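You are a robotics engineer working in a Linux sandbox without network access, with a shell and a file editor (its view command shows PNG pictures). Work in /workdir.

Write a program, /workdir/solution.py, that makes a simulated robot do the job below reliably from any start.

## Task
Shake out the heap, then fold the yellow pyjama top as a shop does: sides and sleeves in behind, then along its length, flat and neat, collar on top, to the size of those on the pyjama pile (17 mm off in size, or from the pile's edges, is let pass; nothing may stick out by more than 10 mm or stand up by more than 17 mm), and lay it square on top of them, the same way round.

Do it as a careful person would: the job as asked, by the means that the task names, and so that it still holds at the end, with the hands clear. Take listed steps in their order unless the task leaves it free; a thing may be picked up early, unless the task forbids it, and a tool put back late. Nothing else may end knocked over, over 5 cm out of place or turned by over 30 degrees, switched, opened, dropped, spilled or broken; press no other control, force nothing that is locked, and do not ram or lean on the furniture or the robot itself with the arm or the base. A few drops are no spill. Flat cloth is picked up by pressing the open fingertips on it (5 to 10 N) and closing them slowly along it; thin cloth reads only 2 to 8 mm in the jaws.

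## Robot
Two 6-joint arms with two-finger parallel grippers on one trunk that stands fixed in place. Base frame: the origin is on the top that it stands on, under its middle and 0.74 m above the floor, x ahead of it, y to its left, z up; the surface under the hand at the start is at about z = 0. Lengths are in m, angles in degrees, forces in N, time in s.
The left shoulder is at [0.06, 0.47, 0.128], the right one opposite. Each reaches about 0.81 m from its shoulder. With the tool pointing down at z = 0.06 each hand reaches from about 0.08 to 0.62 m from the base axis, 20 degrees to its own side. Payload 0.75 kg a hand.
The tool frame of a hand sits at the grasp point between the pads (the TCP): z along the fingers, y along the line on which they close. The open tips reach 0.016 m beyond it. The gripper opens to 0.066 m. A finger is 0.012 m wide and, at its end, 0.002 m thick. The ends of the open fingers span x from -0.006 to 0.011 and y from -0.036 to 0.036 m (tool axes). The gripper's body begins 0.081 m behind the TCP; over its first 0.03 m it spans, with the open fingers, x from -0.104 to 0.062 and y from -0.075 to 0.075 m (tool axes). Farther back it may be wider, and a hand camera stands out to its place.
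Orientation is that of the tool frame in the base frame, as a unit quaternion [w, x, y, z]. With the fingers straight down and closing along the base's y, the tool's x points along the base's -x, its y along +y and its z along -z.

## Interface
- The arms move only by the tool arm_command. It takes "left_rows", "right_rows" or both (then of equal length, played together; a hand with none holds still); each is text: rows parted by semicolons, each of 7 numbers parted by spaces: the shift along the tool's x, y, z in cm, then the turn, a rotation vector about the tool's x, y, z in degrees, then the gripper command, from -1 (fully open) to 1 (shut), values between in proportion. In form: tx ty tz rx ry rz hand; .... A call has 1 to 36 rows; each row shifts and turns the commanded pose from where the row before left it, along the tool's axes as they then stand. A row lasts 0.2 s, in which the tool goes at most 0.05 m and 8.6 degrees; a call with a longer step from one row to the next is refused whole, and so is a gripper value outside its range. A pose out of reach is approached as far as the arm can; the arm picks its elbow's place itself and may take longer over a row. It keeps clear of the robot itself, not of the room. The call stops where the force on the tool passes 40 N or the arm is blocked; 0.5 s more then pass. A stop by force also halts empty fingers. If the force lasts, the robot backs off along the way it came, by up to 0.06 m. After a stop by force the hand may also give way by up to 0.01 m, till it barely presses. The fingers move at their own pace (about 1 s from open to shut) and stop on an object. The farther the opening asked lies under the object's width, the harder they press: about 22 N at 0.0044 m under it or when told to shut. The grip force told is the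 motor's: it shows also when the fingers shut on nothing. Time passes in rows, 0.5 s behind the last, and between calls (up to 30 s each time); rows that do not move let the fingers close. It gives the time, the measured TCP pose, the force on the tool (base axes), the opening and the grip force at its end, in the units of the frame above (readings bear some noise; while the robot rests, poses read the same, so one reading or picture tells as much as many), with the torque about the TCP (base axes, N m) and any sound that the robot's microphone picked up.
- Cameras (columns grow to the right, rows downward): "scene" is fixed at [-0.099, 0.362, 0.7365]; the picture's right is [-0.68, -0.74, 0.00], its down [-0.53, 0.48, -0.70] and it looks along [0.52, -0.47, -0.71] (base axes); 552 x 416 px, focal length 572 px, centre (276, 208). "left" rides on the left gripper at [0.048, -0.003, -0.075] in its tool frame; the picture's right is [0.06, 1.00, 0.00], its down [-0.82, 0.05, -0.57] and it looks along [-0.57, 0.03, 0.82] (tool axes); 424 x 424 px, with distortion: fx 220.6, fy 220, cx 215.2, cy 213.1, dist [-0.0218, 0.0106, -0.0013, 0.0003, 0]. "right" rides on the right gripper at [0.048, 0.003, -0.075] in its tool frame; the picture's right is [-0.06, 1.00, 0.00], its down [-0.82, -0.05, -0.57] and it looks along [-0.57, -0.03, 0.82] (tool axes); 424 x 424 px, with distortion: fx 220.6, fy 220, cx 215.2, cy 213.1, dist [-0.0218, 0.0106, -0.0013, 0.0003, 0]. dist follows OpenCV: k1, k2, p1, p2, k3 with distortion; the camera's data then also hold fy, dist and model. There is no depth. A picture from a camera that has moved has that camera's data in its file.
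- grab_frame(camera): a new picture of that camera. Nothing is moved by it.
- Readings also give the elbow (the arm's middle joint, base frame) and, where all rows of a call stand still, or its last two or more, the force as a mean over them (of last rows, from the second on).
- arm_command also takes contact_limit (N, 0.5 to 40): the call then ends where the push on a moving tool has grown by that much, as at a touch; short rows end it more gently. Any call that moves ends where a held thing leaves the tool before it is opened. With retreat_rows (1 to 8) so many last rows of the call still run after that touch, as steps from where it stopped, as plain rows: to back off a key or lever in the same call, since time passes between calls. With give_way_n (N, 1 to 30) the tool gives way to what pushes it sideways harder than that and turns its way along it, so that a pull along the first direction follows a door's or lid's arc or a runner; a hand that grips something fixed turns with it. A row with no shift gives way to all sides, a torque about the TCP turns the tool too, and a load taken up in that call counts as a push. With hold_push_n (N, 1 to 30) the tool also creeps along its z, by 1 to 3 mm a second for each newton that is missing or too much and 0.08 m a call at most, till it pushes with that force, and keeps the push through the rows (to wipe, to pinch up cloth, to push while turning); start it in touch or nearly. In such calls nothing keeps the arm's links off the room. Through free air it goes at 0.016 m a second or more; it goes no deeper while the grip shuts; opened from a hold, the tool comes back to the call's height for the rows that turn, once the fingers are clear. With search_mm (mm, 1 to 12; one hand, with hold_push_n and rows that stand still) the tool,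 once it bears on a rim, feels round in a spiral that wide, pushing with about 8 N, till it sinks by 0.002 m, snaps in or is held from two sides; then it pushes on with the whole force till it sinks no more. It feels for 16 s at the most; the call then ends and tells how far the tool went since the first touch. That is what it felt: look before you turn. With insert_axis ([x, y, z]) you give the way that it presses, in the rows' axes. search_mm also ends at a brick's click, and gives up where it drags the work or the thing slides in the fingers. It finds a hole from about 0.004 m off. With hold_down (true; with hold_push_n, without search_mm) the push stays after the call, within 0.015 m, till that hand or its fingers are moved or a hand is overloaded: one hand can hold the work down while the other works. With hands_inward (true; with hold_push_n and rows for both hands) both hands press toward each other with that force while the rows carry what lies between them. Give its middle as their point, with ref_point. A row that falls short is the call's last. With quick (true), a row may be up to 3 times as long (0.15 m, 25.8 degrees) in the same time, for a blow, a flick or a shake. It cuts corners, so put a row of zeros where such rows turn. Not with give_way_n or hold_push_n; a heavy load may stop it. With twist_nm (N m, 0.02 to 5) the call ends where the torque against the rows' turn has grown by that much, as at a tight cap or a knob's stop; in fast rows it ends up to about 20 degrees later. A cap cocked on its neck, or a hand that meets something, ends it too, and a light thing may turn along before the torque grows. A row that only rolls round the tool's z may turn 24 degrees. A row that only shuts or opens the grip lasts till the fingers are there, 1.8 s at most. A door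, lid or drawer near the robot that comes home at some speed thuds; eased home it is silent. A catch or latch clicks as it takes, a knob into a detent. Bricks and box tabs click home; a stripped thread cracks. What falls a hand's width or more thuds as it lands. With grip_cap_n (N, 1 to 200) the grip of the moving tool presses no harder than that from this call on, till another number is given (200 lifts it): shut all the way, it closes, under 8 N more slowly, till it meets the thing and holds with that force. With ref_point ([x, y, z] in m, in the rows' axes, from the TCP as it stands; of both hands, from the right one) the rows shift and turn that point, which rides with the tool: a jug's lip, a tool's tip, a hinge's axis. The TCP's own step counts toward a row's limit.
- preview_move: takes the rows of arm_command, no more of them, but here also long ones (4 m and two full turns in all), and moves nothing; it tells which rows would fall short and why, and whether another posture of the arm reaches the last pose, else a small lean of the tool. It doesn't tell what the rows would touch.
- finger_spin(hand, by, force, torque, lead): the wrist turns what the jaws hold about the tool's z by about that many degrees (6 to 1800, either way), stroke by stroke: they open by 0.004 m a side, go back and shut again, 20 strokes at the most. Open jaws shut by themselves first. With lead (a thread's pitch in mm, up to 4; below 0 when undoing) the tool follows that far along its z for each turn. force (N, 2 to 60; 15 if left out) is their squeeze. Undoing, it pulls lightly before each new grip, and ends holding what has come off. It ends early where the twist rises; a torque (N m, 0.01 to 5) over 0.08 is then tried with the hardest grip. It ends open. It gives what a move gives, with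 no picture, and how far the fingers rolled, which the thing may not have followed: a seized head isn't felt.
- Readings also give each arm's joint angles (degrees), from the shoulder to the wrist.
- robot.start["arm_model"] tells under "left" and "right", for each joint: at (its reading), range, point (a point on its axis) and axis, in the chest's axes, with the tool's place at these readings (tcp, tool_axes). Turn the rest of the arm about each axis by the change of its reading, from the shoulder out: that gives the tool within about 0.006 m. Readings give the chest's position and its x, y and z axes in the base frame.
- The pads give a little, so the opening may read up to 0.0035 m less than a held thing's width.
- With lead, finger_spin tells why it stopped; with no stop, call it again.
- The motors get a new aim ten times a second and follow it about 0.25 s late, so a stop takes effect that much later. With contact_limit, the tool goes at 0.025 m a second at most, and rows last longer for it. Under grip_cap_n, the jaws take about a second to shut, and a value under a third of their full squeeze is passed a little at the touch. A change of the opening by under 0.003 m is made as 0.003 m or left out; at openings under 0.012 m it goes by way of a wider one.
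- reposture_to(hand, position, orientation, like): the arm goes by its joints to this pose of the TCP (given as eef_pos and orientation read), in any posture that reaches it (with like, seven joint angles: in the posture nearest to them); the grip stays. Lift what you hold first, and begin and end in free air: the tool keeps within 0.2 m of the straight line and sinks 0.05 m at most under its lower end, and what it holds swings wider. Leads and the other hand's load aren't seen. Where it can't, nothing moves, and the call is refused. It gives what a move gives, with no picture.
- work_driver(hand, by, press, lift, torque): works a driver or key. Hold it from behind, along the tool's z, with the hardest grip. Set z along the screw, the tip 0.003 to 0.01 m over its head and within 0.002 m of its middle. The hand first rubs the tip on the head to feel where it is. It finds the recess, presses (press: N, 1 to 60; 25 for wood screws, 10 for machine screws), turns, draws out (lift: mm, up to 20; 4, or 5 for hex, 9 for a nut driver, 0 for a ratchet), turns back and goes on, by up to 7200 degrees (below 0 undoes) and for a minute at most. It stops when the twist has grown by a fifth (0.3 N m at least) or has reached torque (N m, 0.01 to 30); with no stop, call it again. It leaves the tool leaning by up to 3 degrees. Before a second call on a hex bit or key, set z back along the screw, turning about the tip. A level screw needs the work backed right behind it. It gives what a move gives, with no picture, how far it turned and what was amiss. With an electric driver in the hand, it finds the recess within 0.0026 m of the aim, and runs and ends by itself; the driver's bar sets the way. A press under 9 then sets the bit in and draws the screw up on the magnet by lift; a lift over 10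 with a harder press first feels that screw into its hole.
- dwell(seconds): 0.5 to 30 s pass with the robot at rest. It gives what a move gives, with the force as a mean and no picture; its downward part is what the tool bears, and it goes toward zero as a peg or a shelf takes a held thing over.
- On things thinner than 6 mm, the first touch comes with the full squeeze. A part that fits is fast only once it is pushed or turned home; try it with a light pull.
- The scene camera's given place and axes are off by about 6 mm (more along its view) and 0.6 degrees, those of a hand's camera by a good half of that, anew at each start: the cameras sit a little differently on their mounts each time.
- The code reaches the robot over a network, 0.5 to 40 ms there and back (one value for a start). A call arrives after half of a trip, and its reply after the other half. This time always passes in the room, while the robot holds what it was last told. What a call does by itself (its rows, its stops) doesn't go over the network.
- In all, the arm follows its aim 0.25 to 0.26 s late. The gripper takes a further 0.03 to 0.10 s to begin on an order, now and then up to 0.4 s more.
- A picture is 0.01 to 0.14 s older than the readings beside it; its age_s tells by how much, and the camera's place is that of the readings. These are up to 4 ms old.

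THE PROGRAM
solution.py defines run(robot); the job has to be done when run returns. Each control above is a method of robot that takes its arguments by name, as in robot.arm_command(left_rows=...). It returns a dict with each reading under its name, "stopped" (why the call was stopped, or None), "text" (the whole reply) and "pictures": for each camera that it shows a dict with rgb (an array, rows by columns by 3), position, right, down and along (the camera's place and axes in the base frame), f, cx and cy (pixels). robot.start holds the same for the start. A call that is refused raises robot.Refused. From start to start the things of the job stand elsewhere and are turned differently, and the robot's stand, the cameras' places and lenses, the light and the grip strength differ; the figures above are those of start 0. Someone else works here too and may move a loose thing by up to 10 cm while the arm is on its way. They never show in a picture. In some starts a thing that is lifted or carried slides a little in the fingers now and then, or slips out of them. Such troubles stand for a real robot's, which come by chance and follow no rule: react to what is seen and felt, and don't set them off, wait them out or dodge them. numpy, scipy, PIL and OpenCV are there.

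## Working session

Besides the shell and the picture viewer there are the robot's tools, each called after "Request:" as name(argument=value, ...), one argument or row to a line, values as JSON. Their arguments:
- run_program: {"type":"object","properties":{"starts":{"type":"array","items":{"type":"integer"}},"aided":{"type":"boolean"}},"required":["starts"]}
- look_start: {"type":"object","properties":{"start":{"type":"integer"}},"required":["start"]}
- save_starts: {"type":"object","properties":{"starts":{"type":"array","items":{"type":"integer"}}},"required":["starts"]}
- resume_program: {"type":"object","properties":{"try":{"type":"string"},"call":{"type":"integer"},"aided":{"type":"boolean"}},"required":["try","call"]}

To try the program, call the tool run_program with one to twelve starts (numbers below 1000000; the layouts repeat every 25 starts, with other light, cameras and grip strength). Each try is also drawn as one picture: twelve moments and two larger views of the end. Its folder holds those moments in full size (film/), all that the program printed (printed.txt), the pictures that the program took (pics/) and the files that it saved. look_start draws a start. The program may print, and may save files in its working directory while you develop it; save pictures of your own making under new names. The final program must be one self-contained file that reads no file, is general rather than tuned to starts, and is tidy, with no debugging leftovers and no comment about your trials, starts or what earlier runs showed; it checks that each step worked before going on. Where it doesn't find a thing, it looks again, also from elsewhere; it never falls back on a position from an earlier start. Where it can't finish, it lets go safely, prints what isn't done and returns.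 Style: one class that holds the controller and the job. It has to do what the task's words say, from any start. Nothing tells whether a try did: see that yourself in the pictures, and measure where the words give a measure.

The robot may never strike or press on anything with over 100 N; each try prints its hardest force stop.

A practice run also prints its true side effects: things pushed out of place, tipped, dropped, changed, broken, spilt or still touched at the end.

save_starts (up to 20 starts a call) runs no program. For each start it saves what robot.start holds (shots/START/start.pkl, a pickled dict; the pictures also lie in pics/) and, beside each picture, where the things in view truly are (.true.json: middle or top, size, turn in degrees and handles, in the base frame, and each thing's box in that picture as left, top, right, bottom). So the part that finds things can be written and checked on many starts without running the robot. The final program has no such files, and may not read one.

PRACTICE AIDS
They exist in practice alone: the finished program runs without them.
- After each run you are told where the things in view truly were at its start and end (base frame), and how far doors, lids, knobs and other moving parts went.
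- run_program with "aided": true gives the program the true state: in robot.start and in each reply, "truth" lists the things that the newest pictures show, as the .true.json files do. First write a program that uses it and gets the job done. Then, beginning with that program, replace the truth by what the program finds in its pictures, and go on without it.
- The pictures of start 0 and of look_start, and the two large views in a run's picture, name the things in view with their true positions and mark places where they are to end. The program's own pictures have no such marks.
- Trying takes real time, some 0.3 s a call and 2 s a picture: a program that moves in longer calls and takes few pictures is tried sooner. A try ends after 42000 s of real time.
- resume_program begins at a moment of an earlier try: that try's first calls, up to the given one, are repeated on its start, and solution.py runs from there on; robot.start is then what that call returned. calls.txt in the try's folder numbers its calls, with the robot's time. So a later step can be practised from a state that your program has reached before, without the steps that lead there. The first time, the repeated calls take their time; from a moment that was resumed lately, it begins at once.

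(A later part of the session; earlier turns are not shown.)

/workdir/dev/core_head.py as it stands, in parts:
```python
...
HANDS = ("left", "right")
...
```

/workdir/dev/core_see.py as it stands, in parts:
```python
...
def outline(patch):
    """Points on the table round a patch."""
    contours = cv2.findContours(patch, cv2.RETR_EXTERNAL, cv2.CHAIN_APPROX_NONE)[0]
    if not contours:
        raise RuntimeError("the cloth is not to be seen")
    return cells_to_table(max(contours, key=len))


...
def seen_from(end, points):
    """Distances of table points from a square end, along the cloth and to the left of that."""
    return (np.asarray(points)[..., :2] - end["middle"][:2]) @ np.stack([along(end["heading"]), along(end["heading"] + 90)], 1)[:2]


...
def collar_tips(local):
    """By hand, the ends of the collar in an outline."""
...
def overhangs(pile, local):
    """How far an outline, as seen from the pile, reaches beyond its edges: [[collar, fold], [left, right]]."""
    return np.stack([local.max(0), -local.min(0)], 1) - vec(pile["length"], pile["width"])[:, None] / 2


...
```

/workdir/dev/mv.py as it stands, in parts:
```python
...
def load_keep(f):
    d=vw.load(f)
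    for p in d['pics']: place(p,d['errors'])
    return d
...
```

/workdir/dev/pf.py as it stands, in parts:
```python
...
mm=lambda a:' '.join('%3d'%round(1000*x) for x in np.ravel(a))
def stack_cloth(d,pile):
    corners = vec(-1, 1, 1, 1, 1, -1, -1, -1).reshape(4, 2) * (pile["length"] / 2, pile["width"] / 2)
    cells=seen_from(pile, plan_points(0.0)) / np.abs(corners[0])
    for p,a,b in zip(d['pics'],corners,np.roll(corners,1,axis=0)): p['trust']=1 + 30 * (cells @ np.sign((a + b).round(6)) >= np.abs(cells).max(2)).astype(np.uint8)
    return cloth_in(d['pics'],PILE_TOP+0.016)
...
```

```bash
cd /workdir/dev; cat tl.py | head -20; cat > ct.py <<'EOF'
"""ct.py runs: collar tips and shoulders in each laid keep (estimated pile)"""
exec(open('/workdir/dev/pf.py').read().split("if __name__=='__main__'")[0])
for run in sys.argv[1].split(','):
  for dd in sorted(glob.glob(f'/workdir/runs/{run}_start*'),key=lambda d:int(d.split('start')[1])):
    s=dd.split('start')[1]; L=open(dd+'/log.txt').read().split('\n'); what=''
    for i,l in enumerate(L):
        if 'PINCH lay_on' in l: what='lay '
        if 'PINCH draw_out' in l: what+='d'+l.split()[-1][4:].ljust(2,'0')
        if 'KEEP' in l and ' laid ' in l and what:
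            k=int(l.split('KEEP ')[1].split()[0]); f=f'{dd}/k{k:03d}_laid.pkl'
            if not os.path.exists(f): continue
            d=load_keep(f); P=d['pile']; local=seen_from(P,outline(stack_cloth(d,P)['patch'])); T=collar_tips(local)
            fault=[x.split('FAULT_OF')[1][-12:] for x in L[i:i+9] if 'FAULT_OF' in x]
            print(run,s,what.ljust(6),mm(overhangs(P,local)),'| tips',mm([T[h][0]-P['length']/2 for h in HANDS]),'at',mm([T[h][1] for h in HANDS]),'z',mm(d['truth']['top_z']-.042),*fault); what=''
EOF
(python3 ct.py 029,030 > /tmp/a.txt & python3 ct.py 031,032 > /tmp/b.txt; wait); cat /tmp/a.txt /tmp/b.txt; python3 ph.py 032 175,178,181,185,187,189,191,194,195,199 -1 5
```

```text
"""offline helpers"""
import sys,glob,pickle,os,numpy as np,cv2,time
sys.path.insert(0,'/workdir/dev'); import vw
for _f in ('core_head','core_cam','core_see'): exec(open(f'/workdir/dev/{_f}.py').read())
def old_picture(f):
    d=vw.load(f); p=dict(d['pic']); p['camera']=d['cam']; p['axes']=camera_axes(p); p['position']=np.asarray(p['position'],float)
    if d['cam']!='scene': p['joints']=np.array(d['read'][d['cam']+'_joint angles'])[[0,1,3,4,5,6]]*JOINT_SIGN[d['cam']]
    p['tag']=d['tag']; p['truth']=d.get('truth'); return p
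def place(p,errors):
    p['place'],p['view']=corrected_camera(p,errors[p['camera']]); p['layers']=colour_layers(p); return p
def mosaic(pics,height=0.003,up=2,box=(0.0,0.7,-0.55,0.45),power=3):
    """rgb mosaic, +x up, +y left"""
    x0,x1,y0,y1=box; res=CELL/up
    X,Y=np.meshgrid(np.arange(x1,x0,-res),np.arange(y1,y0,-res),indexing='ij'); P=np.stack([X,Y,np.full(X.shape,height)],-1)
    acc=np.zeros(X.shape+(3,),'f4'); W=np.zeros(X.shape,'f4')
    for p in pics:
        uv,d=project(p,P); ok=cv2.remap(p['layers'][...,3].copy(),uv,None,cv2.INTER_LINEAR)>252
        im=cv2.remap(p['rgb'],uv,None,cv2.INTER_CUBIC).astype('f4')
        m=(p['layers'][...,0]>204)&(p['layers'][...,3]>0)
        g=np.array([175,135,60])/np.median(p['rgb'][m],0) if m.sum()>500 else 1.0
029 126 lay    -13  -9  -2  11 | tips -19 -20 at  43 -61 z  49
029 131 lay    -13  -2 -10  12 | tips -28 -24 at  37 -56 z  42
029 131 d77d73  -1  -7  -8  13 | tips -16 -21 at  39 -56 z  32  None
029 131 lay    -11  -7   2  -6 | tips -22 -18 at  53 -39 z  47
029 134 lay    -21  -1  -3  -6 | tips -29 -32 at  70 -44 z  42
029 134 d61d53   3  -9  -3  -2 | tips   1  -6 at  46 -46 z  35  None
029 134 lay    -29   2   3  -2 | tips -33 -39 at  49 -53 z  43
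029 135 lay    -23  18  -4  12 | tips -49 -30 at  43 -51 z  42
029 135 d83d18  10 -14   3  11 | tips  -8   8 at  50 -47 z  34  None
029 137 lay    -12   4   5   2 | tips -19 -19 at  54 -49 z  42
029 137 d43d71   7  -2   8   5 | tips -11  -9 at  57 -45 z  34  None
029 137 lay    -15   8 -10  24 | tips -24 -30 at  34 -60 z  40
029 137 d34d62  11  -1  -8  25 | tips   0  -5 at  39 -56 z  34  pile's size
029 138 lay    -29   1   9  11 | tips -39 -39 at  53 -47 z  43
029 138 d77d77  -8 -15  12   9 | tips  -8 -18 at  50 -46 z  33  pile's size
029 138 lay      4   1   5   6 | tips -29   4 at  58 -49 z  52
029 138 d68d22  -4   2   7   8 | tips -16  -4 at  44 -49 z  34  None
029 141 lay    -14  -1  -2   8 | tips -30 -30 at  44 -48 z  43
029 141 d72d68  -2  -6   0   9 | tips  -2 -12 at  52 -47 z  33  None
029 143 lay    -19   9  -6   8 | tips -36 -29 at  43 -48 z  45
029 143 d62d88   5  -9   0   5 | tips  -2 -16 at  47 -44 z  34  None
029 143 lay    -22   4  -5  10 | tips -32 -27 at  43 -50 z  44
029 143 d75d78   2  -6   0   4 | tips  -2 -18 at  47 -57 z  33  None
029 144 lay    -20   7  -5   7 | tips -42 -29 at  53 -49 z  40
029 144 d44d65   9  -4   0   5 | tips  -6   3 at  50 -43 z  31  None
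029 146 lay     -1 -10  15   9 | tips -15 -21 at  68 -44 z  51
029 147 lay    -31   6   7  -5 | tips -34 -42 at  55 -41 z  44
029 147 d44d59  10 -16   9  -4 | tips   7  -6 at  55 -43 z  33  on the pile
029 147 d48d59 -16   0  14  -7 | tips -21 -25 at  58 -34 z  34  pile's size
029 147 d78d44   4 -10  17  -8 | tips  -3  -7 at  71 -32 z  32  on the pile
030 150 lay    -32  20   6  -3 | tips -41 -42 at  52 -39 z  36
030 150 d46d42  -5   3   7  -4 | tips -13  -5 at  53 -40 z  32  None
030 152 lay    -30  17  -2   7 | tips -38 -31 at  65 -47 z  44
030 152 d67d19  -6  -1  -1  -3 | tips  -6 -18 at  69 -57 z  38  None
030 154 lay    -28  19  -1   2 | tips -52 -44 at  66 -50 z  56
030 154 d49d36 -13  10   4   2 | tips -27 -23 at  62 -42 z  36  None
030 155 lay    -43  26  14 -15 | tips -53 -56 at  58 -38 z  43
030 155 d73d00d48   1  17  19 -17 | tips -10 -21 at  59 -35 z  39  pile's size
030 155 d75d73  10  13  24 -15 | tips   2  -8 at  56 -47 z  38  pile's size
030 155 lay    -23  15   1   5 | tips -52 -34 at  50 -46 z  44
030 155 d62d62  -1   7   3   9 | tips -28 -12 at  48 -46 z  35  None
030 158 lay    -37  22   1  -2 | tips -41 -50 at  49 -45 z  34
030 158 d67d62  -9   5   3   0 | tips -13 -11 at  47 -44 z  34  None
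030 161 lay    -15  19  24  -3 | tips -32 -20 at  76 -34 z  34
030 161 d34d38   1  15  22   4 | tips  -4  -2 at  56 -37 z  38  pile's size
030 161 d71d40   9   6  40 -12 | tips  -4   9 at  84 -31 z  43  pile's size
030 161 lay    -14   4  16   0 | tips -26 -14 at  64 -31 z  47
030 163 lay    -25  14   0   8 | tips -37 -33 at  63 -48 z  39
030 163 d54d61   0   0   4   9 | tips -15 -14 at  58 -44 z  30  None
030 165 lay    -19  20  10  14 | tips -54 -32 at  46 -46 z  41
030 165 d67d16  -3  17  12  14 | tips -31 -13 at  47 -46 z  37  pile's size
030 165 d68d16   2  14  13  14 | tips -22   2 at  48 -44 z  37  pile's size
030 165 d61d20   3  10  14  15 | tips -13   3 at  49 -42 z  37  pile's size
030 167 lay    -54  12   1  12 | tips -61 -65 at  46 -64 z  68
030 167 d88d80 -19 -11   7   7 | tips -19 -20 at  51 -53 z  63  pile's size
030 167 d84d36   0 -16  10   4 | tips   0 -11 at  60 -68 z  56  pile's size
030 167 d76d44  13  -8  12   1 | tips  -1  12 at  54 -49 z  33  None
030 171 lay     -3  -5  11   5 | tips  -3 -38 at  55 -43 z  57
030 171 lay     -2   0  13  16 | tips -48 -26 at  55 -47 z  59
030 171 d86d50   5  -3  13  17 | tips  -6 -10 at  55 -41 z  35  pile's size
030 171 lay    -14   0  13  15 | tips -22 -29 at  81 -41 z  43
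030 171 d22d44   6  -5  12  22 | tips   2 -17 at  61 -52 z  34  pile's size
030 173 lay    -22  16  -3  17 | tips -46 -34 at  41 -63 z  43
030 173 d79d72   2   3   3  15 | tips -17  -5 at  64 -49 z  32  pile's size
030 173 lay    -33  17   3   7 | tips -46 -43 at  63 -48 z  48
030 173 d43d65   4   5   5  12 | tips  -8  -8 at  57 -60 z  35  pile's size
030 173 lay    -35  10   0  10 | tips -55 -35 at  70 -49 z  67
030 173 d65d65  -8  -6   0  12 | tips -28 -16 at  62 -58 z  47  pile's size
030 174 lay    -48  31  10  31 | tips -51 -69 at  48 -67 z  61
030 174 lay    -31  16   5   3 | tips -53 -41 at  64 -48 z  48
030 174 d33d51  -9   7   6   0 | tips -16 -19 at  56 -37 z  36  None
031 134 lay    -49  44  16 -19 | tips -53 -69 at  64 -32 z  42
031 134 d22d40  -1  26  28 -27 | tips -11 -17 at  64 -28 z  39  pile's size
031 134 d39d30  15  18  34 -25 | tips   3  -5 at  66 -26 z  45  pile's size
031 138 lay    -30  15  -1  16 | tips -41 -40 at  45 -51 z  39
031 138 d53d81   2   3  -2  18 | tips -12  -9 at  53 -48 z  34  pile's size
031 142 lay    -42  -5  11   7 | tips -52 -44 at  59 -39 z  69
031 146 lay    -36  15   4  -2 | tips -41 -54 at  67 -53 z  61
031 146 d46d29  -4   4   3   4 | tips -11  -5 at  62 -43 z  33  None
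031 147 lay    -43  17  -3  -3 | tips -43 -51 at  50 -44 z  70
031 147 d44d33 -12  -7   6  -8 | tips -12 -16 at  49 -44 z  49  pile's size
031 152 lay    -40  18  -4   6 | tips -67 -46 at  55 -48 z  63
031 152 d62d46   5  -7   2   7 | tips   2  -7 at  47 -45 z  36  None
031 152 lay    -55  27   8  31 | tips -58 -64 at  40 -71 z  69
031 155 lay    -44  21  -4   1 | tips -51 -52 at  47 -54 z  40
031 155 d68d26  -9   3   0   1 | tips -15 -27 at  56 -56 z  34  None
031 155 lay    -12  21  -7   2 | tips -30 -26 at  49 -53 z  40
031 155 d35d57   6  13  -7   3 | tips -16  -8 at  56 -65 z  36  pile's size
031 158 lay    -37  19  -3   1 | tips -56 -48 at  51 -50 z  54
031 158 d86d43  -4  -4   3  -4 | tips -13  -8 at  56 -43 z  35  None
031 158 lay    -27  13  -8  10 | tips -44 -35 at  44 -58 z  43
031 158 d73d35  -1   3  -2   5 | tips -13  -1 at  48 -51 z  31  None
031 161 lay    -28  15  11   5 | tips -36 -39 at  68 -40 z  42
031 161 d48d59   0   1  12   3 | tips  -1 -25 at  55 -44 z  33  None
031 165 lay    -50  22   5   9 | tips -72 -51 at  65 -42 z  51
031 165 d23d65 -11  13   4   7 | tips -27 -17 at  49 -44 z  33  None
031 171 lay    -14  14   7   2 | tips -37 -30 at  49 -42 z  45
031 171 d50d23   0   5   7   0 | tips   0  -3 at  56 -43 z  32  None
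031 173 lay    -35   6  -6   5 | tips -49 -38 at  60 -49 z  72
031 173 d72d43   7   0   1   7 | tips   7 -15 at  58 -43 z  34  None
032 175 lay    -44  18   0  -4 | tips -63 -44 at  57 -48 z  43
032 175 d85d62  -3 -12   4  -7 | tips -15 -13 at  53 -45 z  35  pile's size
032 175 d76d67   9 -15   6  -8 | tips  -4 -10 at  53 -54 z  31  on the pile
032 175 d43d27 -14  -1   9  -8 | tips -26 -18 at  55 -42 z  32  pile's size
032 175 lay    -21  11  -1  12 | tips -32 -33 at  58 -48 z  39
032 175 d27d29  -7   7  -3  13 | tips -17 -12 at  45 -47 z  35  None
032 176 lay    -43  19   8 -11 | tips -51 -51 at  63 -37 z  55
032 176 d73d35  -3  -3  19  -9 | tips  -9  -3 at  58 -36 z  33  on the pile
032 176 lay    -23  10 -13  16 | tips -33 -52 at  36 -71 z  47
032 176 d67d62  -5   0 -11  18 | tips  -7 -14 at  38 -58 z  34  on the pile
032 178 lay    -45   0  -5  -5 | tips -50 -58 at  57 -49 z  81
032 178 d34d88  13  -5  -1   3 | tips -25  -3 at  59 -37 z  42  None
032 181 lay    -31  15   3  -2 | tips -61 -41 at  58 -53 z  58
032 181 d43d65  -5   6   7  -4 | tips -23 -14 at  53 -38 z  37  None
032 182 lay    -30  12   4  20 | tips -44 -63 at  63 -59 z  48
032 182 d61d61  -4   0   3  23 | tips -18 -12 at  53 -55 z  37  pile's size
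032 182 lay    -34  21  19  31 | tips -45 -55 at  63 -49 z  73
032 182 d40d58  -9  -8  17  24 | tips -13 -27 at  73 -48 z  58  pile's size
032 185 lay    -39  20   4  -6 | tips -65 -52 at  69 -51 z  50
032 185 d64d69  -7   0  10 -11 | tips -21  -7 at  61 -38 z  34  None
032 187 lay    -26   0  11  -6 | tips -37 -40 at  68 -39 z  50
032 187 d83d77  -3  -8  13  -1 | tips -14 -18 at  60 -49 z  44  None
032 189 lay    -26  11   3  -2 | tips -39 -37 at  52 -46 z  39
032 189 d65d63  -7   4   7   0 | tips -11 -14 at  60 -44 z  38  None
032 191 lay    -29  18  -6   5 | tips -57 -39 at  64 -54 z  56
032 191 d72d65  -7  -2  -1   3 | tips -11 -19 at  46 -45 z  35  None
032 194 lay    -70  44   5  29 | tips -72 -81 at  53 -52 z  58
032 194 lay    -26  17   0   3 | tips -49 -37 at  68 -48 z  44
032 194 d84d53  -7   0   7  -8 | tips -14  -8 at  56 -35 z  36  None
032 195 lay    -17  10   0   6 | tips -37 -29 at  66 -46 z  42
032 195 d34d48 -15   5   5   5 | tips -16 -34 at  51 -42 z  34  on the pile
032 195 d53d46  -5  -1   7   6 | tips  -6  -9 at  54 -42 z  34  None
032 199 lay    -59  33  -5  23 | tips -63 -69 at  44 -68 z  78
032 199 lay    -29  17   1   2 | tips -37 -52 at  47 -45 z  60
032 199 d64d68  -2   4   2   6 | tips -10 -18 at  50 -58 z  32  None
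175 -1 true peak 0.035 pctl 20/50/80/99 [0.022 0.027 0.03  0.045] valid 0.99
178 -1 true peak 0.042 pctl 20/50/80/99 [0.026 0.032 0.036 0.046] valid 0.73
181 -1 true peak 0.037 pctl 20/50/80/99 [0.021 0.024 0.029 0.038] valid 0.96
185 -1 true peak 0.034 pctl 20/50/80/99 [0.019 0.024 0.029 0.048] valid 0.99
187 -1 true peak 0.044 pctl 20/50/80/99 [0.026 0.033 0.038 0.056] valid 0.89
189 -1 true peak 0.038 pctl 20/50/80/99 [0.019 0.026 0.03  0.039] valid 0.72
191 -1 true peak 0.035 pctl 20/50/80/99 [0.026 0.029 0.033 0.044] valid 0.96
194 -1 true peak 0.036 pctl 20/50/80/99 [0.021 0.024 0.032 0.046] valid 0.78
195 -1 true peak 0.034 pctl 20/50/80/99 [0.022 0.026 0.029 0.04 ] valid 0.87
199 -1 true peak 0.032 pctl 20/50/80/99 [0.021 0.024 0.029 0.048] valid 0.98
```

View /workdir/pics/v.png

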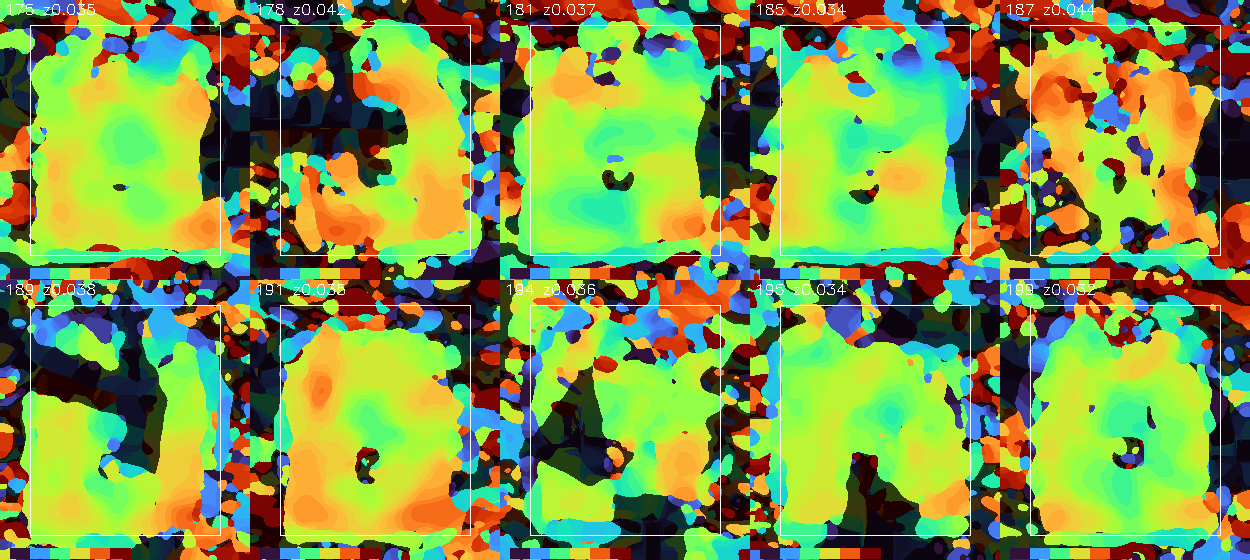

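```bash
cd /workdir/dev; ls; wc -l core_head.py core_cam.py core_see.py core_plan.py job.py tail.py devrun.py v14.py; cat mk; cat v14.py
```

```text
at.py
ba.py
ba2.py
ba3.py
cc.py
ce.py
ce2.py
core_arm.py
core_arm_v3.py
core_cam.py
core_head.py
core_plan.py
core_see.py
ct.py
devrun.py
dr.py
dw.py
e1.py
e2.py
e3.py
e4.py
e5.py
fake.py
fake2.py
fg.py
fk
fl.py
gp.py
gv.py
hm.py
job.py
job_cloth.py
job_cloth_v5.py
job_pile.py
lays.py
lf.py
lib0.py
ll.py
mk
mv.py
old
pf.py
ph.py
piles.json
pk.py
pn
push.py
pv.py
queue.json
rec.py
rec2.py
rw.py
sf.py
sq.py
st.py
stg.py
sv.py
tail.py
tl.py
tri.py
v0.py
v1.py
v10.py
v11.py
v12.py
v13.py
v14.py
v2.py
v3.py
v4.py
v5.py
v6.py
v7.py
v8.py
v9.py
vw.py
ww.py
x1.py
x2.py
x3.py
xp.py
xp2.py
zz.py
  289 core_head.py
   90 core_cam.py
  271 core_see.py
  104 core_plan.py
  784 job.py
   10 tail.py
  116 devrun.py
    4 v14.py
 1668 total
#!/bin/bash
cd /workdir/dev; cat core_head.py core_cam.py core_see.py core_plan.py job.py "$@" > ../solution.py


def variant(s, attempt):
    return dict(FORCED=0, CAP=14500)
```

```bash
cd /workdir/dev; sed -n 1,420p job.py
```

```text
class Job:
    """Drives the two arms and their cameras through the job."""

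    def __init__(self, robot):
        self.robot, self.reply = robot, robot.start
        self.errors = {camera: np.zeros(12) for camera in HANDS + ("scene",)}
        self.sent = {hand: self.reading(hand) for hand in HANDS}
        self.opening = {hand: FULL_OPENING for hand in HANDS}
        self.pressed = set()  # Hands whose aim has shifted by pressing or by being held back.
        self.cloth = None  # The top as last seen, until it is touched.
        self.free_end = 0.0  # The heading toward the end of the top that the hands did not hold last.
        self.home = self.pile = None  # Where the pile belongs, and where it is.
        self.excess = 0.0  # How much wider than meant this top tends to come out.
        self.undone = "shaking out the heap"

    # ---- Arms. Plans are made in true poses; the arms are told, and read, poses that carry their joints' errors.

    def reading(self, hand):
        return vec(*self.reply[hand + "_eef_pos"]), Rotation.from_quat(np.roll(self.reply[hand + "_orientation"], -1)).as_matrix()

    def with_errors(self, hand, pose, sign):
        return forward_kinematics(hand, inverse_kinematics(hand, *pose) + sign * np.degrees(self.errors[hand][:6]))[:2]

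    def aim(self, hand):
        """The true pose that the hand was last sent to."""
        return self.with_errors(hand, self.sent[hand], 1)

    def tips(self, hand):
        """Where the fingertips truly are."""
        p, R = self.with_errors(hand, self.reading(hand), 1)
        return p + TIP * R[:, 2]

    def here(self, hand):
        """The fingertips' place and the axes that the hand was last sent to."""
        p, R = self.aim(hand)
        return p + TIP * R[:, 2], R

    def gap(self, hand):
        return self.reply[hand + "_finger_gap"]

    def send(self, paths, **options):
        """Plays a list of true poses with openings per hand; returns why it was stopped, if it was."""
        reach = 3 if options.get("quick") else 1
        rows, ends = {hand: [] for hand in paths}, {hand: [] for hand in paths}
        last = {hand: self.sent[hand] for hand in paths}
        for steps in zip(*paths.values()):
            goals = {hand: self.with_errors(hand, step[:2], -1) for hand, step in zip(paths, steps)}
            parts = max(rows_between(last[hand], goals[hand], 0.0495 * reach, 8.5 * reach) for hand in paths)
            for hand, step in zip(paths, steps):
                for p, R in [between(last[hand], goals[hand], k / parts) for k in range(1, parts + 1)]:
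                    q, S = last[hand]
                    numbers = (*(100 * (p - q) @ S), *np.degrees(rotvec(S.T @ R)), 1 - 2 * step[2] / FULL_OPENING)
                    rows[hand].append(" ".join(f"{number:.4f}" for number in numbers))
                    ends[hand].append(((p, R), step[2]))
                    last[hand] = p, R
        for first in range(0, max(map(len, rows.values())), 36):
            self.reply = self.robot.arm_command(**{hand + "_rows": "; ".join(rows[hand][first:first + 36]) for hand in paths}, **options)
            for hand in paths:
                self.sent[hand], self.opening[hand] = ends[hand][first:first + 36][-1]
                if astray(self.reading(hand)[0], self.sent[hand][0]):
                    self.sent[hand] = self.reading(hand)
                    self.pressed.add(hand)
            if self.reply["stopped"]:
                self.sent.update({hand: self.reading(hand) for hand in paths})
                return self.reply["stopped"]
        return None

    def route(self, legs, start=None):
        """Poses, row by row, along straight legs; raises where an arm cannot follow or the hands come too near.

        A leg maps hands to (fingertip position, axes, opening), and may hold a "pace" (m a row) and a least number of "rows".
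        """
        hands = [hand for hand in HANDS if any(hand in leg for leg in legs)]
        now = {hand: (start or {}).get(hand) or (*self.aim(hand), self.opening[hand]) for hand in HANDS}
        paths = {hand: [] for hand in hands}
        for leg in legs:
            goals = dict(now)
            rolls = {hand: inverse_kinematics(hand, *now[hand][:2])[5] for hand in hands}
            for lean in range(0, 45, 4):
                for hand in set(hands) & set(leg):
                    tips, R, opening = leg[hand]
                    goals[hand] = (*reaching(hand, tips, turn(along(-90 * SIDE[hand] - 90), lean) @ R, rolls[hand]), opening)
                if clearance(goals["left"][:2], goals["right"][:2]) > 0.03:
                    break
            count = max(leg.get("rows", 1), *(rows_between(now[hand], goals[hand], leg.get("pace", 0.047), 8.2 * max(1, leg.get("pace", 0) / 0.05))
                                              for hand in hands))
            for hand in hands:
                for k in range(1, count + 1):
                    p, R = between(now[hand], goals[hand], k / count)
                    R = leant_into_reach(hand, p, R, 0.2, rolls[hand])
                    rolls[hand] = inverse_kinematics(hand, p, R)[5]
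                    paths[hand].append((p, R, goals[hand][2]))
            now = goals
        if not self.apart(paths):
            raise RuntimeError("the hands would meet")
        return paths

    def apart(self, paths):
        """Whether the hands keep clear of each other, or else come no nearer than they are."""
        count, least = max(map(len, paths.values())), np.clip(clearance(*map(self.aim, HANDS)) - 0.003, 0.0, 0.015)
        left, right = (paths.get(hand) or [self.aim(hand)] * count for hand in HANDS)
        return all(np.linalg.norm(a[0] - b[0]) > 0.45 or clearance(a[:2], b[:2]) > least for a, b in zip(left, right))

    def move(self, *legs, **options):
        return self.send(self.route(legs), **options)

    def swing(self, goals, parted=False):
        """Takes empty hands through free air, by their joints, to (TCP, axes, opening)."""
        ends = {hand: (inverse_kinematics(hand, *self.aim(hand)), inverse_kinematics(hand, *goal[:2])) for hand, goal in goals.items()}

        def poses(hand, count):
            return [forward_kinematics(hand, off_the_wall(hand, q))[:2] for q in np.linspace(*ends[hand], count + 1)]

        count = max(1, *(math.ceil(1.05 * sum(rows_between(a, b, 0.00495, 0.85) for a, b in zip(way, way[1:])) / 10)
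                         for way in (poses(hand, 4) for hand in goals)))
        paths = {hand: [(*pose, goals[hand][2]) for pose in poses(hand, count)[1:]] for hand in goals}
        if len(paths) == 2 and not self.apart(paths):
            first = next((hand for hand in HANDS if self.apart({hand: paths[hand]})), None)
            if first:
                self.swing({first: goals[first]})
                return self.swing({OTHER[first]: goals[OTHER[first]]})
            if parted:
                raise RuntimeError("the hands would meet")
            away = 0.07 * unit(self.here("left")[0] - self.here("right")[0])
            self.move({hand: (self.here(hand)[0] + SIDE[hand] * away + 0.05 * UP, self.here(hand)[1], self.opening[hand]) for hand in HANDS})
            return self.swing(goals, parted=True)
        if self.send(paths):
            raise RuntimeError("a hand was held up on its way")
        for hand in goals:
            if hand in self.pressed or np.linalg.norm(self.reading(hand)[0] - self.sent[hand][0]) > 0.02:
                self.settle(hand)

    # ---- Cameras.

    def take(self, camera):
        picture = dict(self.robot.grab_frame(camera=camera)["pictures"][camera], camera=camera)
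        picture["position"], picture["axes"] = vec(*picture["position"]), camera_axes(picture)
        if camera in HANDS:
            picture["joints"] = vec(*self.reply[camera + "_joint angles"])[[0, 1, 3, 4, 5, 6]] * JOINT_SIGN[camera]
        return picture

    def placed(self, picture):
        picture["place"], picture["view"] = corrected_camera(picture, self.errors[picture["camera"]])
        picture["layers"] = colour_layers(picture)
        return picture

    def view_from(self, views):
        """Pictures from poses (TCP, axes) of one hand or both, at rest, since a picture is older than its readings."""
        self.swing({hand: (*pose, FULL_OPENING) for hand, pose in views.items()})
        self.reply = self.robot.dwell(seconds=0.5)
        return [self.take(hand) for hand in views]

    def park(self, *hands):
        self.swing({hand: (*view_pose(hand, vec(0.33, 0.33 * SIDE[hand], 0.34), vec(0.33, 0.0, 0.0)), FULL_OPENING) for hand in hands})

    def settle(self, hand):
        """Restates the hand's aim outright, as pressing shifts it by an amount that is not told."""
        p, R = self.sent[hand]
        orientation = np.roll(Rotation.from_matrix(R).as_quat(), 1).tolist()
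        with contextlib.suppress(self.robot.Refused):
            self.reply = self.robot.reposture_to(hand=hand, position=p.tolist(), orientation=orientation,
                                                 like=list(self.reply[hand + "_joint angles"]))
            self.pressed.discard(hand)

    def take_bearings(self):
        """Looks at the table from many sides, and finds the errors of the joints from what the pictures have in common."""
        pictures = []
        for rounds in range(3):
            for hand in HANDS:
                self.park(*HANDS)
                for pose in bearing_views(hand, rounds):
                    pictures += self.view_from({hand: pose})
                pictures.append(self.take("scene"))
            self.errors, support = calibrate(pictures)
            if min(support[hand] for hand in HANDS) > 500:
                return [self.placed(picture) for picture in pictures if picture["camera"] in HANDS]
        raise RuntimeError("the cameras show too little to take their bearings from")

    def survey(self, centre, radius=0.25):
        """Pictures of the table round a centre, by both hands."""
        pictures, height = [], min(0.38, 0.05 + 1.3 * radius)
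        for ahead, across in ((-1, -0.3), (0, 0.3), (1, 0.0)):
            pictures += self.view_from({
                hand: view_pose(hand, vec(centre[0] - 0.03 + 0.4 * ahead * radius, centre[1] + (0.09 + 0.32 * radius) * SIDE[hand], height),
                                vec(centre[0] + 0.55 * ahead * radius, centre[1] - across * radius * SIDE[hand], 0.0))
                for hand in HANDS})
        return [self.placed(picture) for picture in pictures]

    def look_down(self, centre, level):
        """Pictures by the right hand from all round a place that is too far for the left."""
        pictures = []
        for ahead, across in ((-0.1, 0.0), (0.0, 0.09), (-0.02, -0.1), (0.05, 0.0)):
            target = vec(centre[0], centre[1], level)
            pictures += self.view_from({"right": view_pose("right", target + (ahead, across, 0.25), target)})
        return [self.placed(picture) for picture in pictures]

    def look(self, centre, radius, height):
        """The top as it lies now, outlined at a height; where it is not all in view, looks from elsewhere too."""
        pictures = self.survey(centre, radius)
        self.cloth = cloth_in(pictures, height)
        for elsewhere in ((0.35, 0.05), (0.35, -0.2), (0.35, 0.25)):
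            if not self.cloth["whole"]:
                pictures += self.survey(elsewhere)
                self.cloth = cloth_in(pictures, height)
        if area(self.cloth["patch"]) < LEAST_AREA:
            raise RuntimeError("the yellow top is not to be seen")
        return self.cloth

    # ---- Taking hold of cloth, carrying it and letting it go.

    def pinch(self, grasps, style=EDGE_PINCH, goals=None, level=0.0, doubt=0.0):
        """Presses the open fingertips on the cloth and closes them along it, and again close by after a miss.

        A grasp is (point of the edge, direction into the cloth), on a surface at `level` or up to `doubt` higher.
        Returns how far from the edge each hand holds.
        """
        grasps = {hand: (edge + (level + doubt) * UP, inward) for hand, (edge, inward) in grasps.items()}
        axes, poses = pinch_axes(grasps, style.depth * style.sweep, style.tilt, goals), {}
        for hand, (edge, inward) in grasps.items():
            closing = axes[hand][:, 1] * np.sign(axes[hand][:, 1] @ inward)
            inward, sweep = unit(closing * (1, 1, 0)), style.opening / 2 * closing * (1, 1, -1)
            poses[hand] = edge + style.depth * inward - sweep + 0.005 * UP, inward, style.sweep * sweep
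        self.swing({hand: (*reaching(hand, poses[hand][0] + 0.12 * UP, R), style.opening) for hand, R in axes.items()})
        cloth, self.cloth = self.cloth, None
        if cloth and not doubt and bared(cloth, [self.placed(self.take(hand)) for hand in grasps]) > 0.002:
            raise RuntimeError("the top has been moved")
        self.move({hand: (poses[hand][0] + 0.025 * UP, R, style.opening) for hand, R in axes.items()})
        if any(astray(self.tips(hand), poses[hand][0] + 0.025 * UP) for hand in axes):
            raise RuntimeError("a hand does not get to the cloth")
        depths = {}
        for hand, R in axes.items():
            centre, inward, sweep = poses[hand]
            for deeper, aside, least in style.tries:
                tips = centre + deeper * inward + aside * np.cross(UP, inward)
                self.move({hand: (tips + 0.016 * UP, R, style.opening)}, {"rows": 2, hand: (tips, R, style.opening)})
                self.press_and_close(hand, sweep, doubt)
                if least <= self.gap(hand) < 0.02:
                    depths[hand] = style.depth + deeper
                    break
                place, opening = self.here(hand)[0], self.gap(hand) + 0.02
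                self.move({hand: (place, R, opening)}, {hand: (place + 0.02 * UP, R, opening)})
            else:
                raise RuntimeError("the fingers get no hold on the cloth")
        return depths

    def press_and_close(self, hand, shift, doubt):
        (p, R), opening = self.aim(hand), self.opening[hand]
        count = max(6, round(opening / 0.0075))
        path = [(p, R, opening)] * (5 + round(doubt / 0.004))
        path += [(p + min(k, count) / count * shift, R, opening * max(0, 1 - (k - 1) / count)) for k in range(1, count + 3)]
        self.pressed.add(hand)
        if self.send({hand: path}, hold_push_n=PRESS, insert_axis=(-R[2]).round(4).tolist()):
            self.send({hand: [(*self.aim(hand), 0.0)]})
        else:
            p, R = self.sent[hand]
            self.sent[hand] = vec(p[0], p[1], self.reading(hand)[0][2] - 0.005), R

    def holds(self, hand):
        return self.opening[hand] < 0.01 and self.gap(hand) > 0.0006

    def carry(self, *legs, **options):
        paths = self.route(legs)
        if self.send(paths, **options) or not all(map(self.holds, paths)):
            raise RuntimeError("the cloth has slipped or caught")

    def shifted(self, shift, hands=HANDS):
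        """A leg that moves shut hands alike."""
        return {"rows": 2, **{hand: (self.here(hand)[0] + shift, self.here(hand)[1], 0.0) for hand in hands}}

    def let_go(self, aways, opening=0.035, rise=0.04):
        """Opens the fingers and draws them away and up."""
        now = {hand: self.here(hand) for hand in aways}
        self.move({hand: (p, R, opening) for hand, (p, R) in now.items()},
                  {"rows": 2, "pace": 0.02, **{hand: (p + aways[hand] + rise * UP, R, opening) for hand, (p, R) in now.items()}},
                  {hand: (p + aways[hand] + 0.12 * UP, R, opening) for hand, (p, R) in now.items()})

    def put_down(self):
        """Lowers whatever the hands still hold, trailing it if it hangs, and takes them up, open."""
        holding = [hand for hand in HANDS if self.holds(hand)]
        for hand in HANDS:
            if hand not in holding and (self.opening[hand] < 0.01 or self.here(hand)[0][2] < 0.1):
                with contextlib.suppress(RuntimeError):
                    self.let_go({hand: 0.03 * SIDE[hand] * along(90)})
                    self.park(hand)
        if holding:
            middle = np.mean([self.here(hand)[0] for hand in holding], 0)
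            if middle[2] > 0.2:
                middle[:2], shift = (0.5 if middle[0] < 0.35 else 0.2, 0.07), -middle
            else:
                shift = -middle
            middle[2] = min(middle[2], 0.025 + self.level_at(middle))
            with contextlib.suppress(RuntimeError):
                self.move(self.shifted(middle + shift, holding))
            self.send({hand: [(*self.aim(hand), 0.035)] for hand in holding})
            with contextlib.suppress(RuntimeError):
                self.let_go({hand: 0.0 for hand in holding})
            self.put_down()

    def persist(self, look, act):
        """Looks, and acts on what is seen; after a miss or a slip lets go and does both again."""
        for last in (False, False, True):
            seen = look()
            try:
                act(seen)
                return seen
            except RuntimeError as trouble:
                if last:
                    raise
                print(f"While {self.undone}, {trouble}.")
                self.put_down()

    def pair(self, centre, span, axes, facing=0.0, **more):
        """A leg that takes the shut hands to either side of a point, turned together to face a heading."""
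        return {**more, **{hand: (vec(*centre) + SIDE[hand] * span / 2 * along(facing + 90), turn(UP, facing) @ axes[hand], 0.0)
                           for hand in HANDS}}

    def take_end(self, end, left_side, half, goal, facing_there=0.0):
        """Pinches a square end with both hands, the left one on the given side of it, so that they can take it to a goal.

        Returns the hands' axes as for facing straight ahead, the heading they face, and how deep they hold.
        """
        facing = wrapped(end["heading"] + 90 - 90 * left_side)
        depths = self.pinch({hand: (spot(end, 0.0, left_side * SIDE[hand] * half), along(end["heading"])) for hand in HANDS},
                            goals={hand: (vec(*goal[:2], 0) + SIDE[hand] * half * along(facing_there + 90), facing_there - facing)
                                   for hand in HANDS})
        return {hand: turn(UP, -facing) @ self.here(hand)[1] for hand in HANDS}, facing, depths

    def hang(self, centre, span, axes, facing):
        """Lifts the cloth until it hangs free, and turns it to face straight ahead."""
        turning = ((1, 0.0, 0.14), (0.7, 0.03, 0.26), (0.35, 0.05, 0.36)) if abs(facing) > 45 else ()
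        self.carry(self.shifted(0.05 * UP), *(self.pair((0.34, y, z), span, axes, share * facing) for share, y, z in turning),
                   self.pair(centre, span, axes))

    def shake(self, centre, span, axes):
        self.carry(*(self.pair(centre + ahead * along(0), span, axes, pace=0.15) for ahead in (0.06, -0.06, 0.06, -0.06, 0.0)), quick=True)

    # ---- The pile. Only the right arm reaches it where it belongs, so it is slid to the middle for the laying on, and back.

    def level_at(self, point, margin=0.02):
        """The height of what lies under a point or within a margin of it: the pile or the table."""
        over = self.pile and np.all(np.abs(seen_from(self.pile, point)) < vec(self.pile["length"], self.pile["width"]) / 2 + margin)
        return PILE_TOP if over else 0.0

    def find_pile(self, expected):
        """Looks at the pile from close by; where it is not as expected, searches within the right arm's reach."""
        places = [vec(x, y, 0) for y in (-0.38, -0.12) for x in (0.25, 0.45)]
        for place in ([expected["middle"]] if expected else []) + places:
            for _ in range(2):
                pile = pile_in(self.look_down(place, PILE_TOP))
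                if pile is None:
                    break
                if pile["fit"] > 0.75 and np.linalg.norm(pile["middle"] - place) < 0.06:
                    return pile
                place = pile["middle"]
        raise RuntimeError("the pile is not to be seen")

    def find_stack(self, expected):
        """The pile's pose, going by the yellow top that lies on it."""
        for place in (expected["middle"], (expected["middle"] + self.home["middle"]) / 2, vec(0.35, -0.2, 0)):
            patch = cloth_in(self.look_down(place, PILE_TOP), PILE_TOP + 0.014)["patch"]
            end = area(patch) > 0.03 and square_end(patch, expected["width"], 0.15, expected["heading"])
            if end:
                return dict(expected, middle=spot(end, end["length"] / 2, 0), heading=end["heading"])
        raise RuntimeError("the top is not to be seen on the pile")

    def slide(self, goal):
        """Slides the pile along an arc toward a goal pose, with two open fingertips against its side."""
        way, planned = possible_way(self.pile, goal)
        for hand, poses in planned:
            self.park(*HANDS)
            (start, first), back = poses[0], unit(poses[-2][0] - poses[-1][0])
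            self.swing({hand: (*reaching(hand, start + 0.14 * UP, first), FULL_OPENING)})
            stopped = (self.move({hand: (start + 0.02 * UP, first, FULL_OPENING)}, {"rows": 2, hand: (start, first, FULL_OPENING)})
                       or self.move(*({"pace": 0.014, hand: (p, R, FULL_OPENING)} for p, R in poses[1:])))
            place, R = self.here(hand)
            self.move({hand: (place + 0.025 * back + 0.01 * UP, R, FULL_OPENING)}, {hand: (place + 0.03 * back + 0.14 * UP, R, FULL_OPENING)})
            if stopped:
                break
        self.pile = slid(self.pile, way)

    def bring_pile(self, goal, find):
        """Slides the pile to a goal pose, again where it is seen to have fallen short."""
        for _ in range(3):
            if near(self.pile, goal):
                return
            self.slide(goal)
            self.pile = find(self.pile)
        if not near(self.pile, goal):
            raise RuntimeError("the pile does not slide as it should")

    # ---- Shaking out and laying flat.

    def see_heap(self, earlier):
        cloth = cloth_in(earlier, 0.02)
        centre = centre_of(self.look(centre_of(cloth["patch"]) if cloth["whole"] else (0.33, 0.0), 0.25, 0.02)["patch"])
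        pictures = self.survey(centre, 0.15)
        sharp, rough = footprint(earlier + pictures), footprint(pictures)
        self.cloth = dict(self.cloth, patch=sharp if area(sharp) > 0.7 * area(rough) else rough, height=0.006)
        return self.cloth["patch"]

    def spread_heap(self, patch):
        """Takes the heap by the cuffs that poke out at its far ends, shakes it out and lays it down."""
        ends = dict(zip(HANDS, sorted(far_ends(patch), key=lambda end: -end[1])))
        inward = {hand: tip_of(patch, end) for hand, end in ends.items()}
        self.pinch({hand: (ends[hand] + 0.018 * inward[hand], np.cross(UP, inward[hand])) for hand in HANDS}, CUFF_PINCH)
        axes = {hand: turn_to(inward[hand], 90) @ self.here(hand)[1] for hand in HANDS}
        self.carry(self.shifted(0.06 * UP))
        y, span = 0.04, 0.43
        try:
            self.carry(self.pair((0.33, y, 0.25), 0.30, axes), self.pair((0.38, y, 0.45), span, axes))
            self.shake(vec(0.38, y, 0.45), span, axes)
            self.carry(*(self.pair((x, y, z), span, axes) for x, z in ((0.58, 0.38), (0.55, 0.31), (0.21, 0.02))))
            self.let_go({hand: 0.03 * SIDE[hand] * along(90) for hand in HANDS})
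        except RuntimeError:
            self.put_down()

    def see_tangle(self):
        """The top however it lies, on the table or on the pile."""
        centre = centre_of(self.look((0.36, 0.0), 0.25, 0.008)["patch"])
        if self.level_at(centre, 0.04):
```

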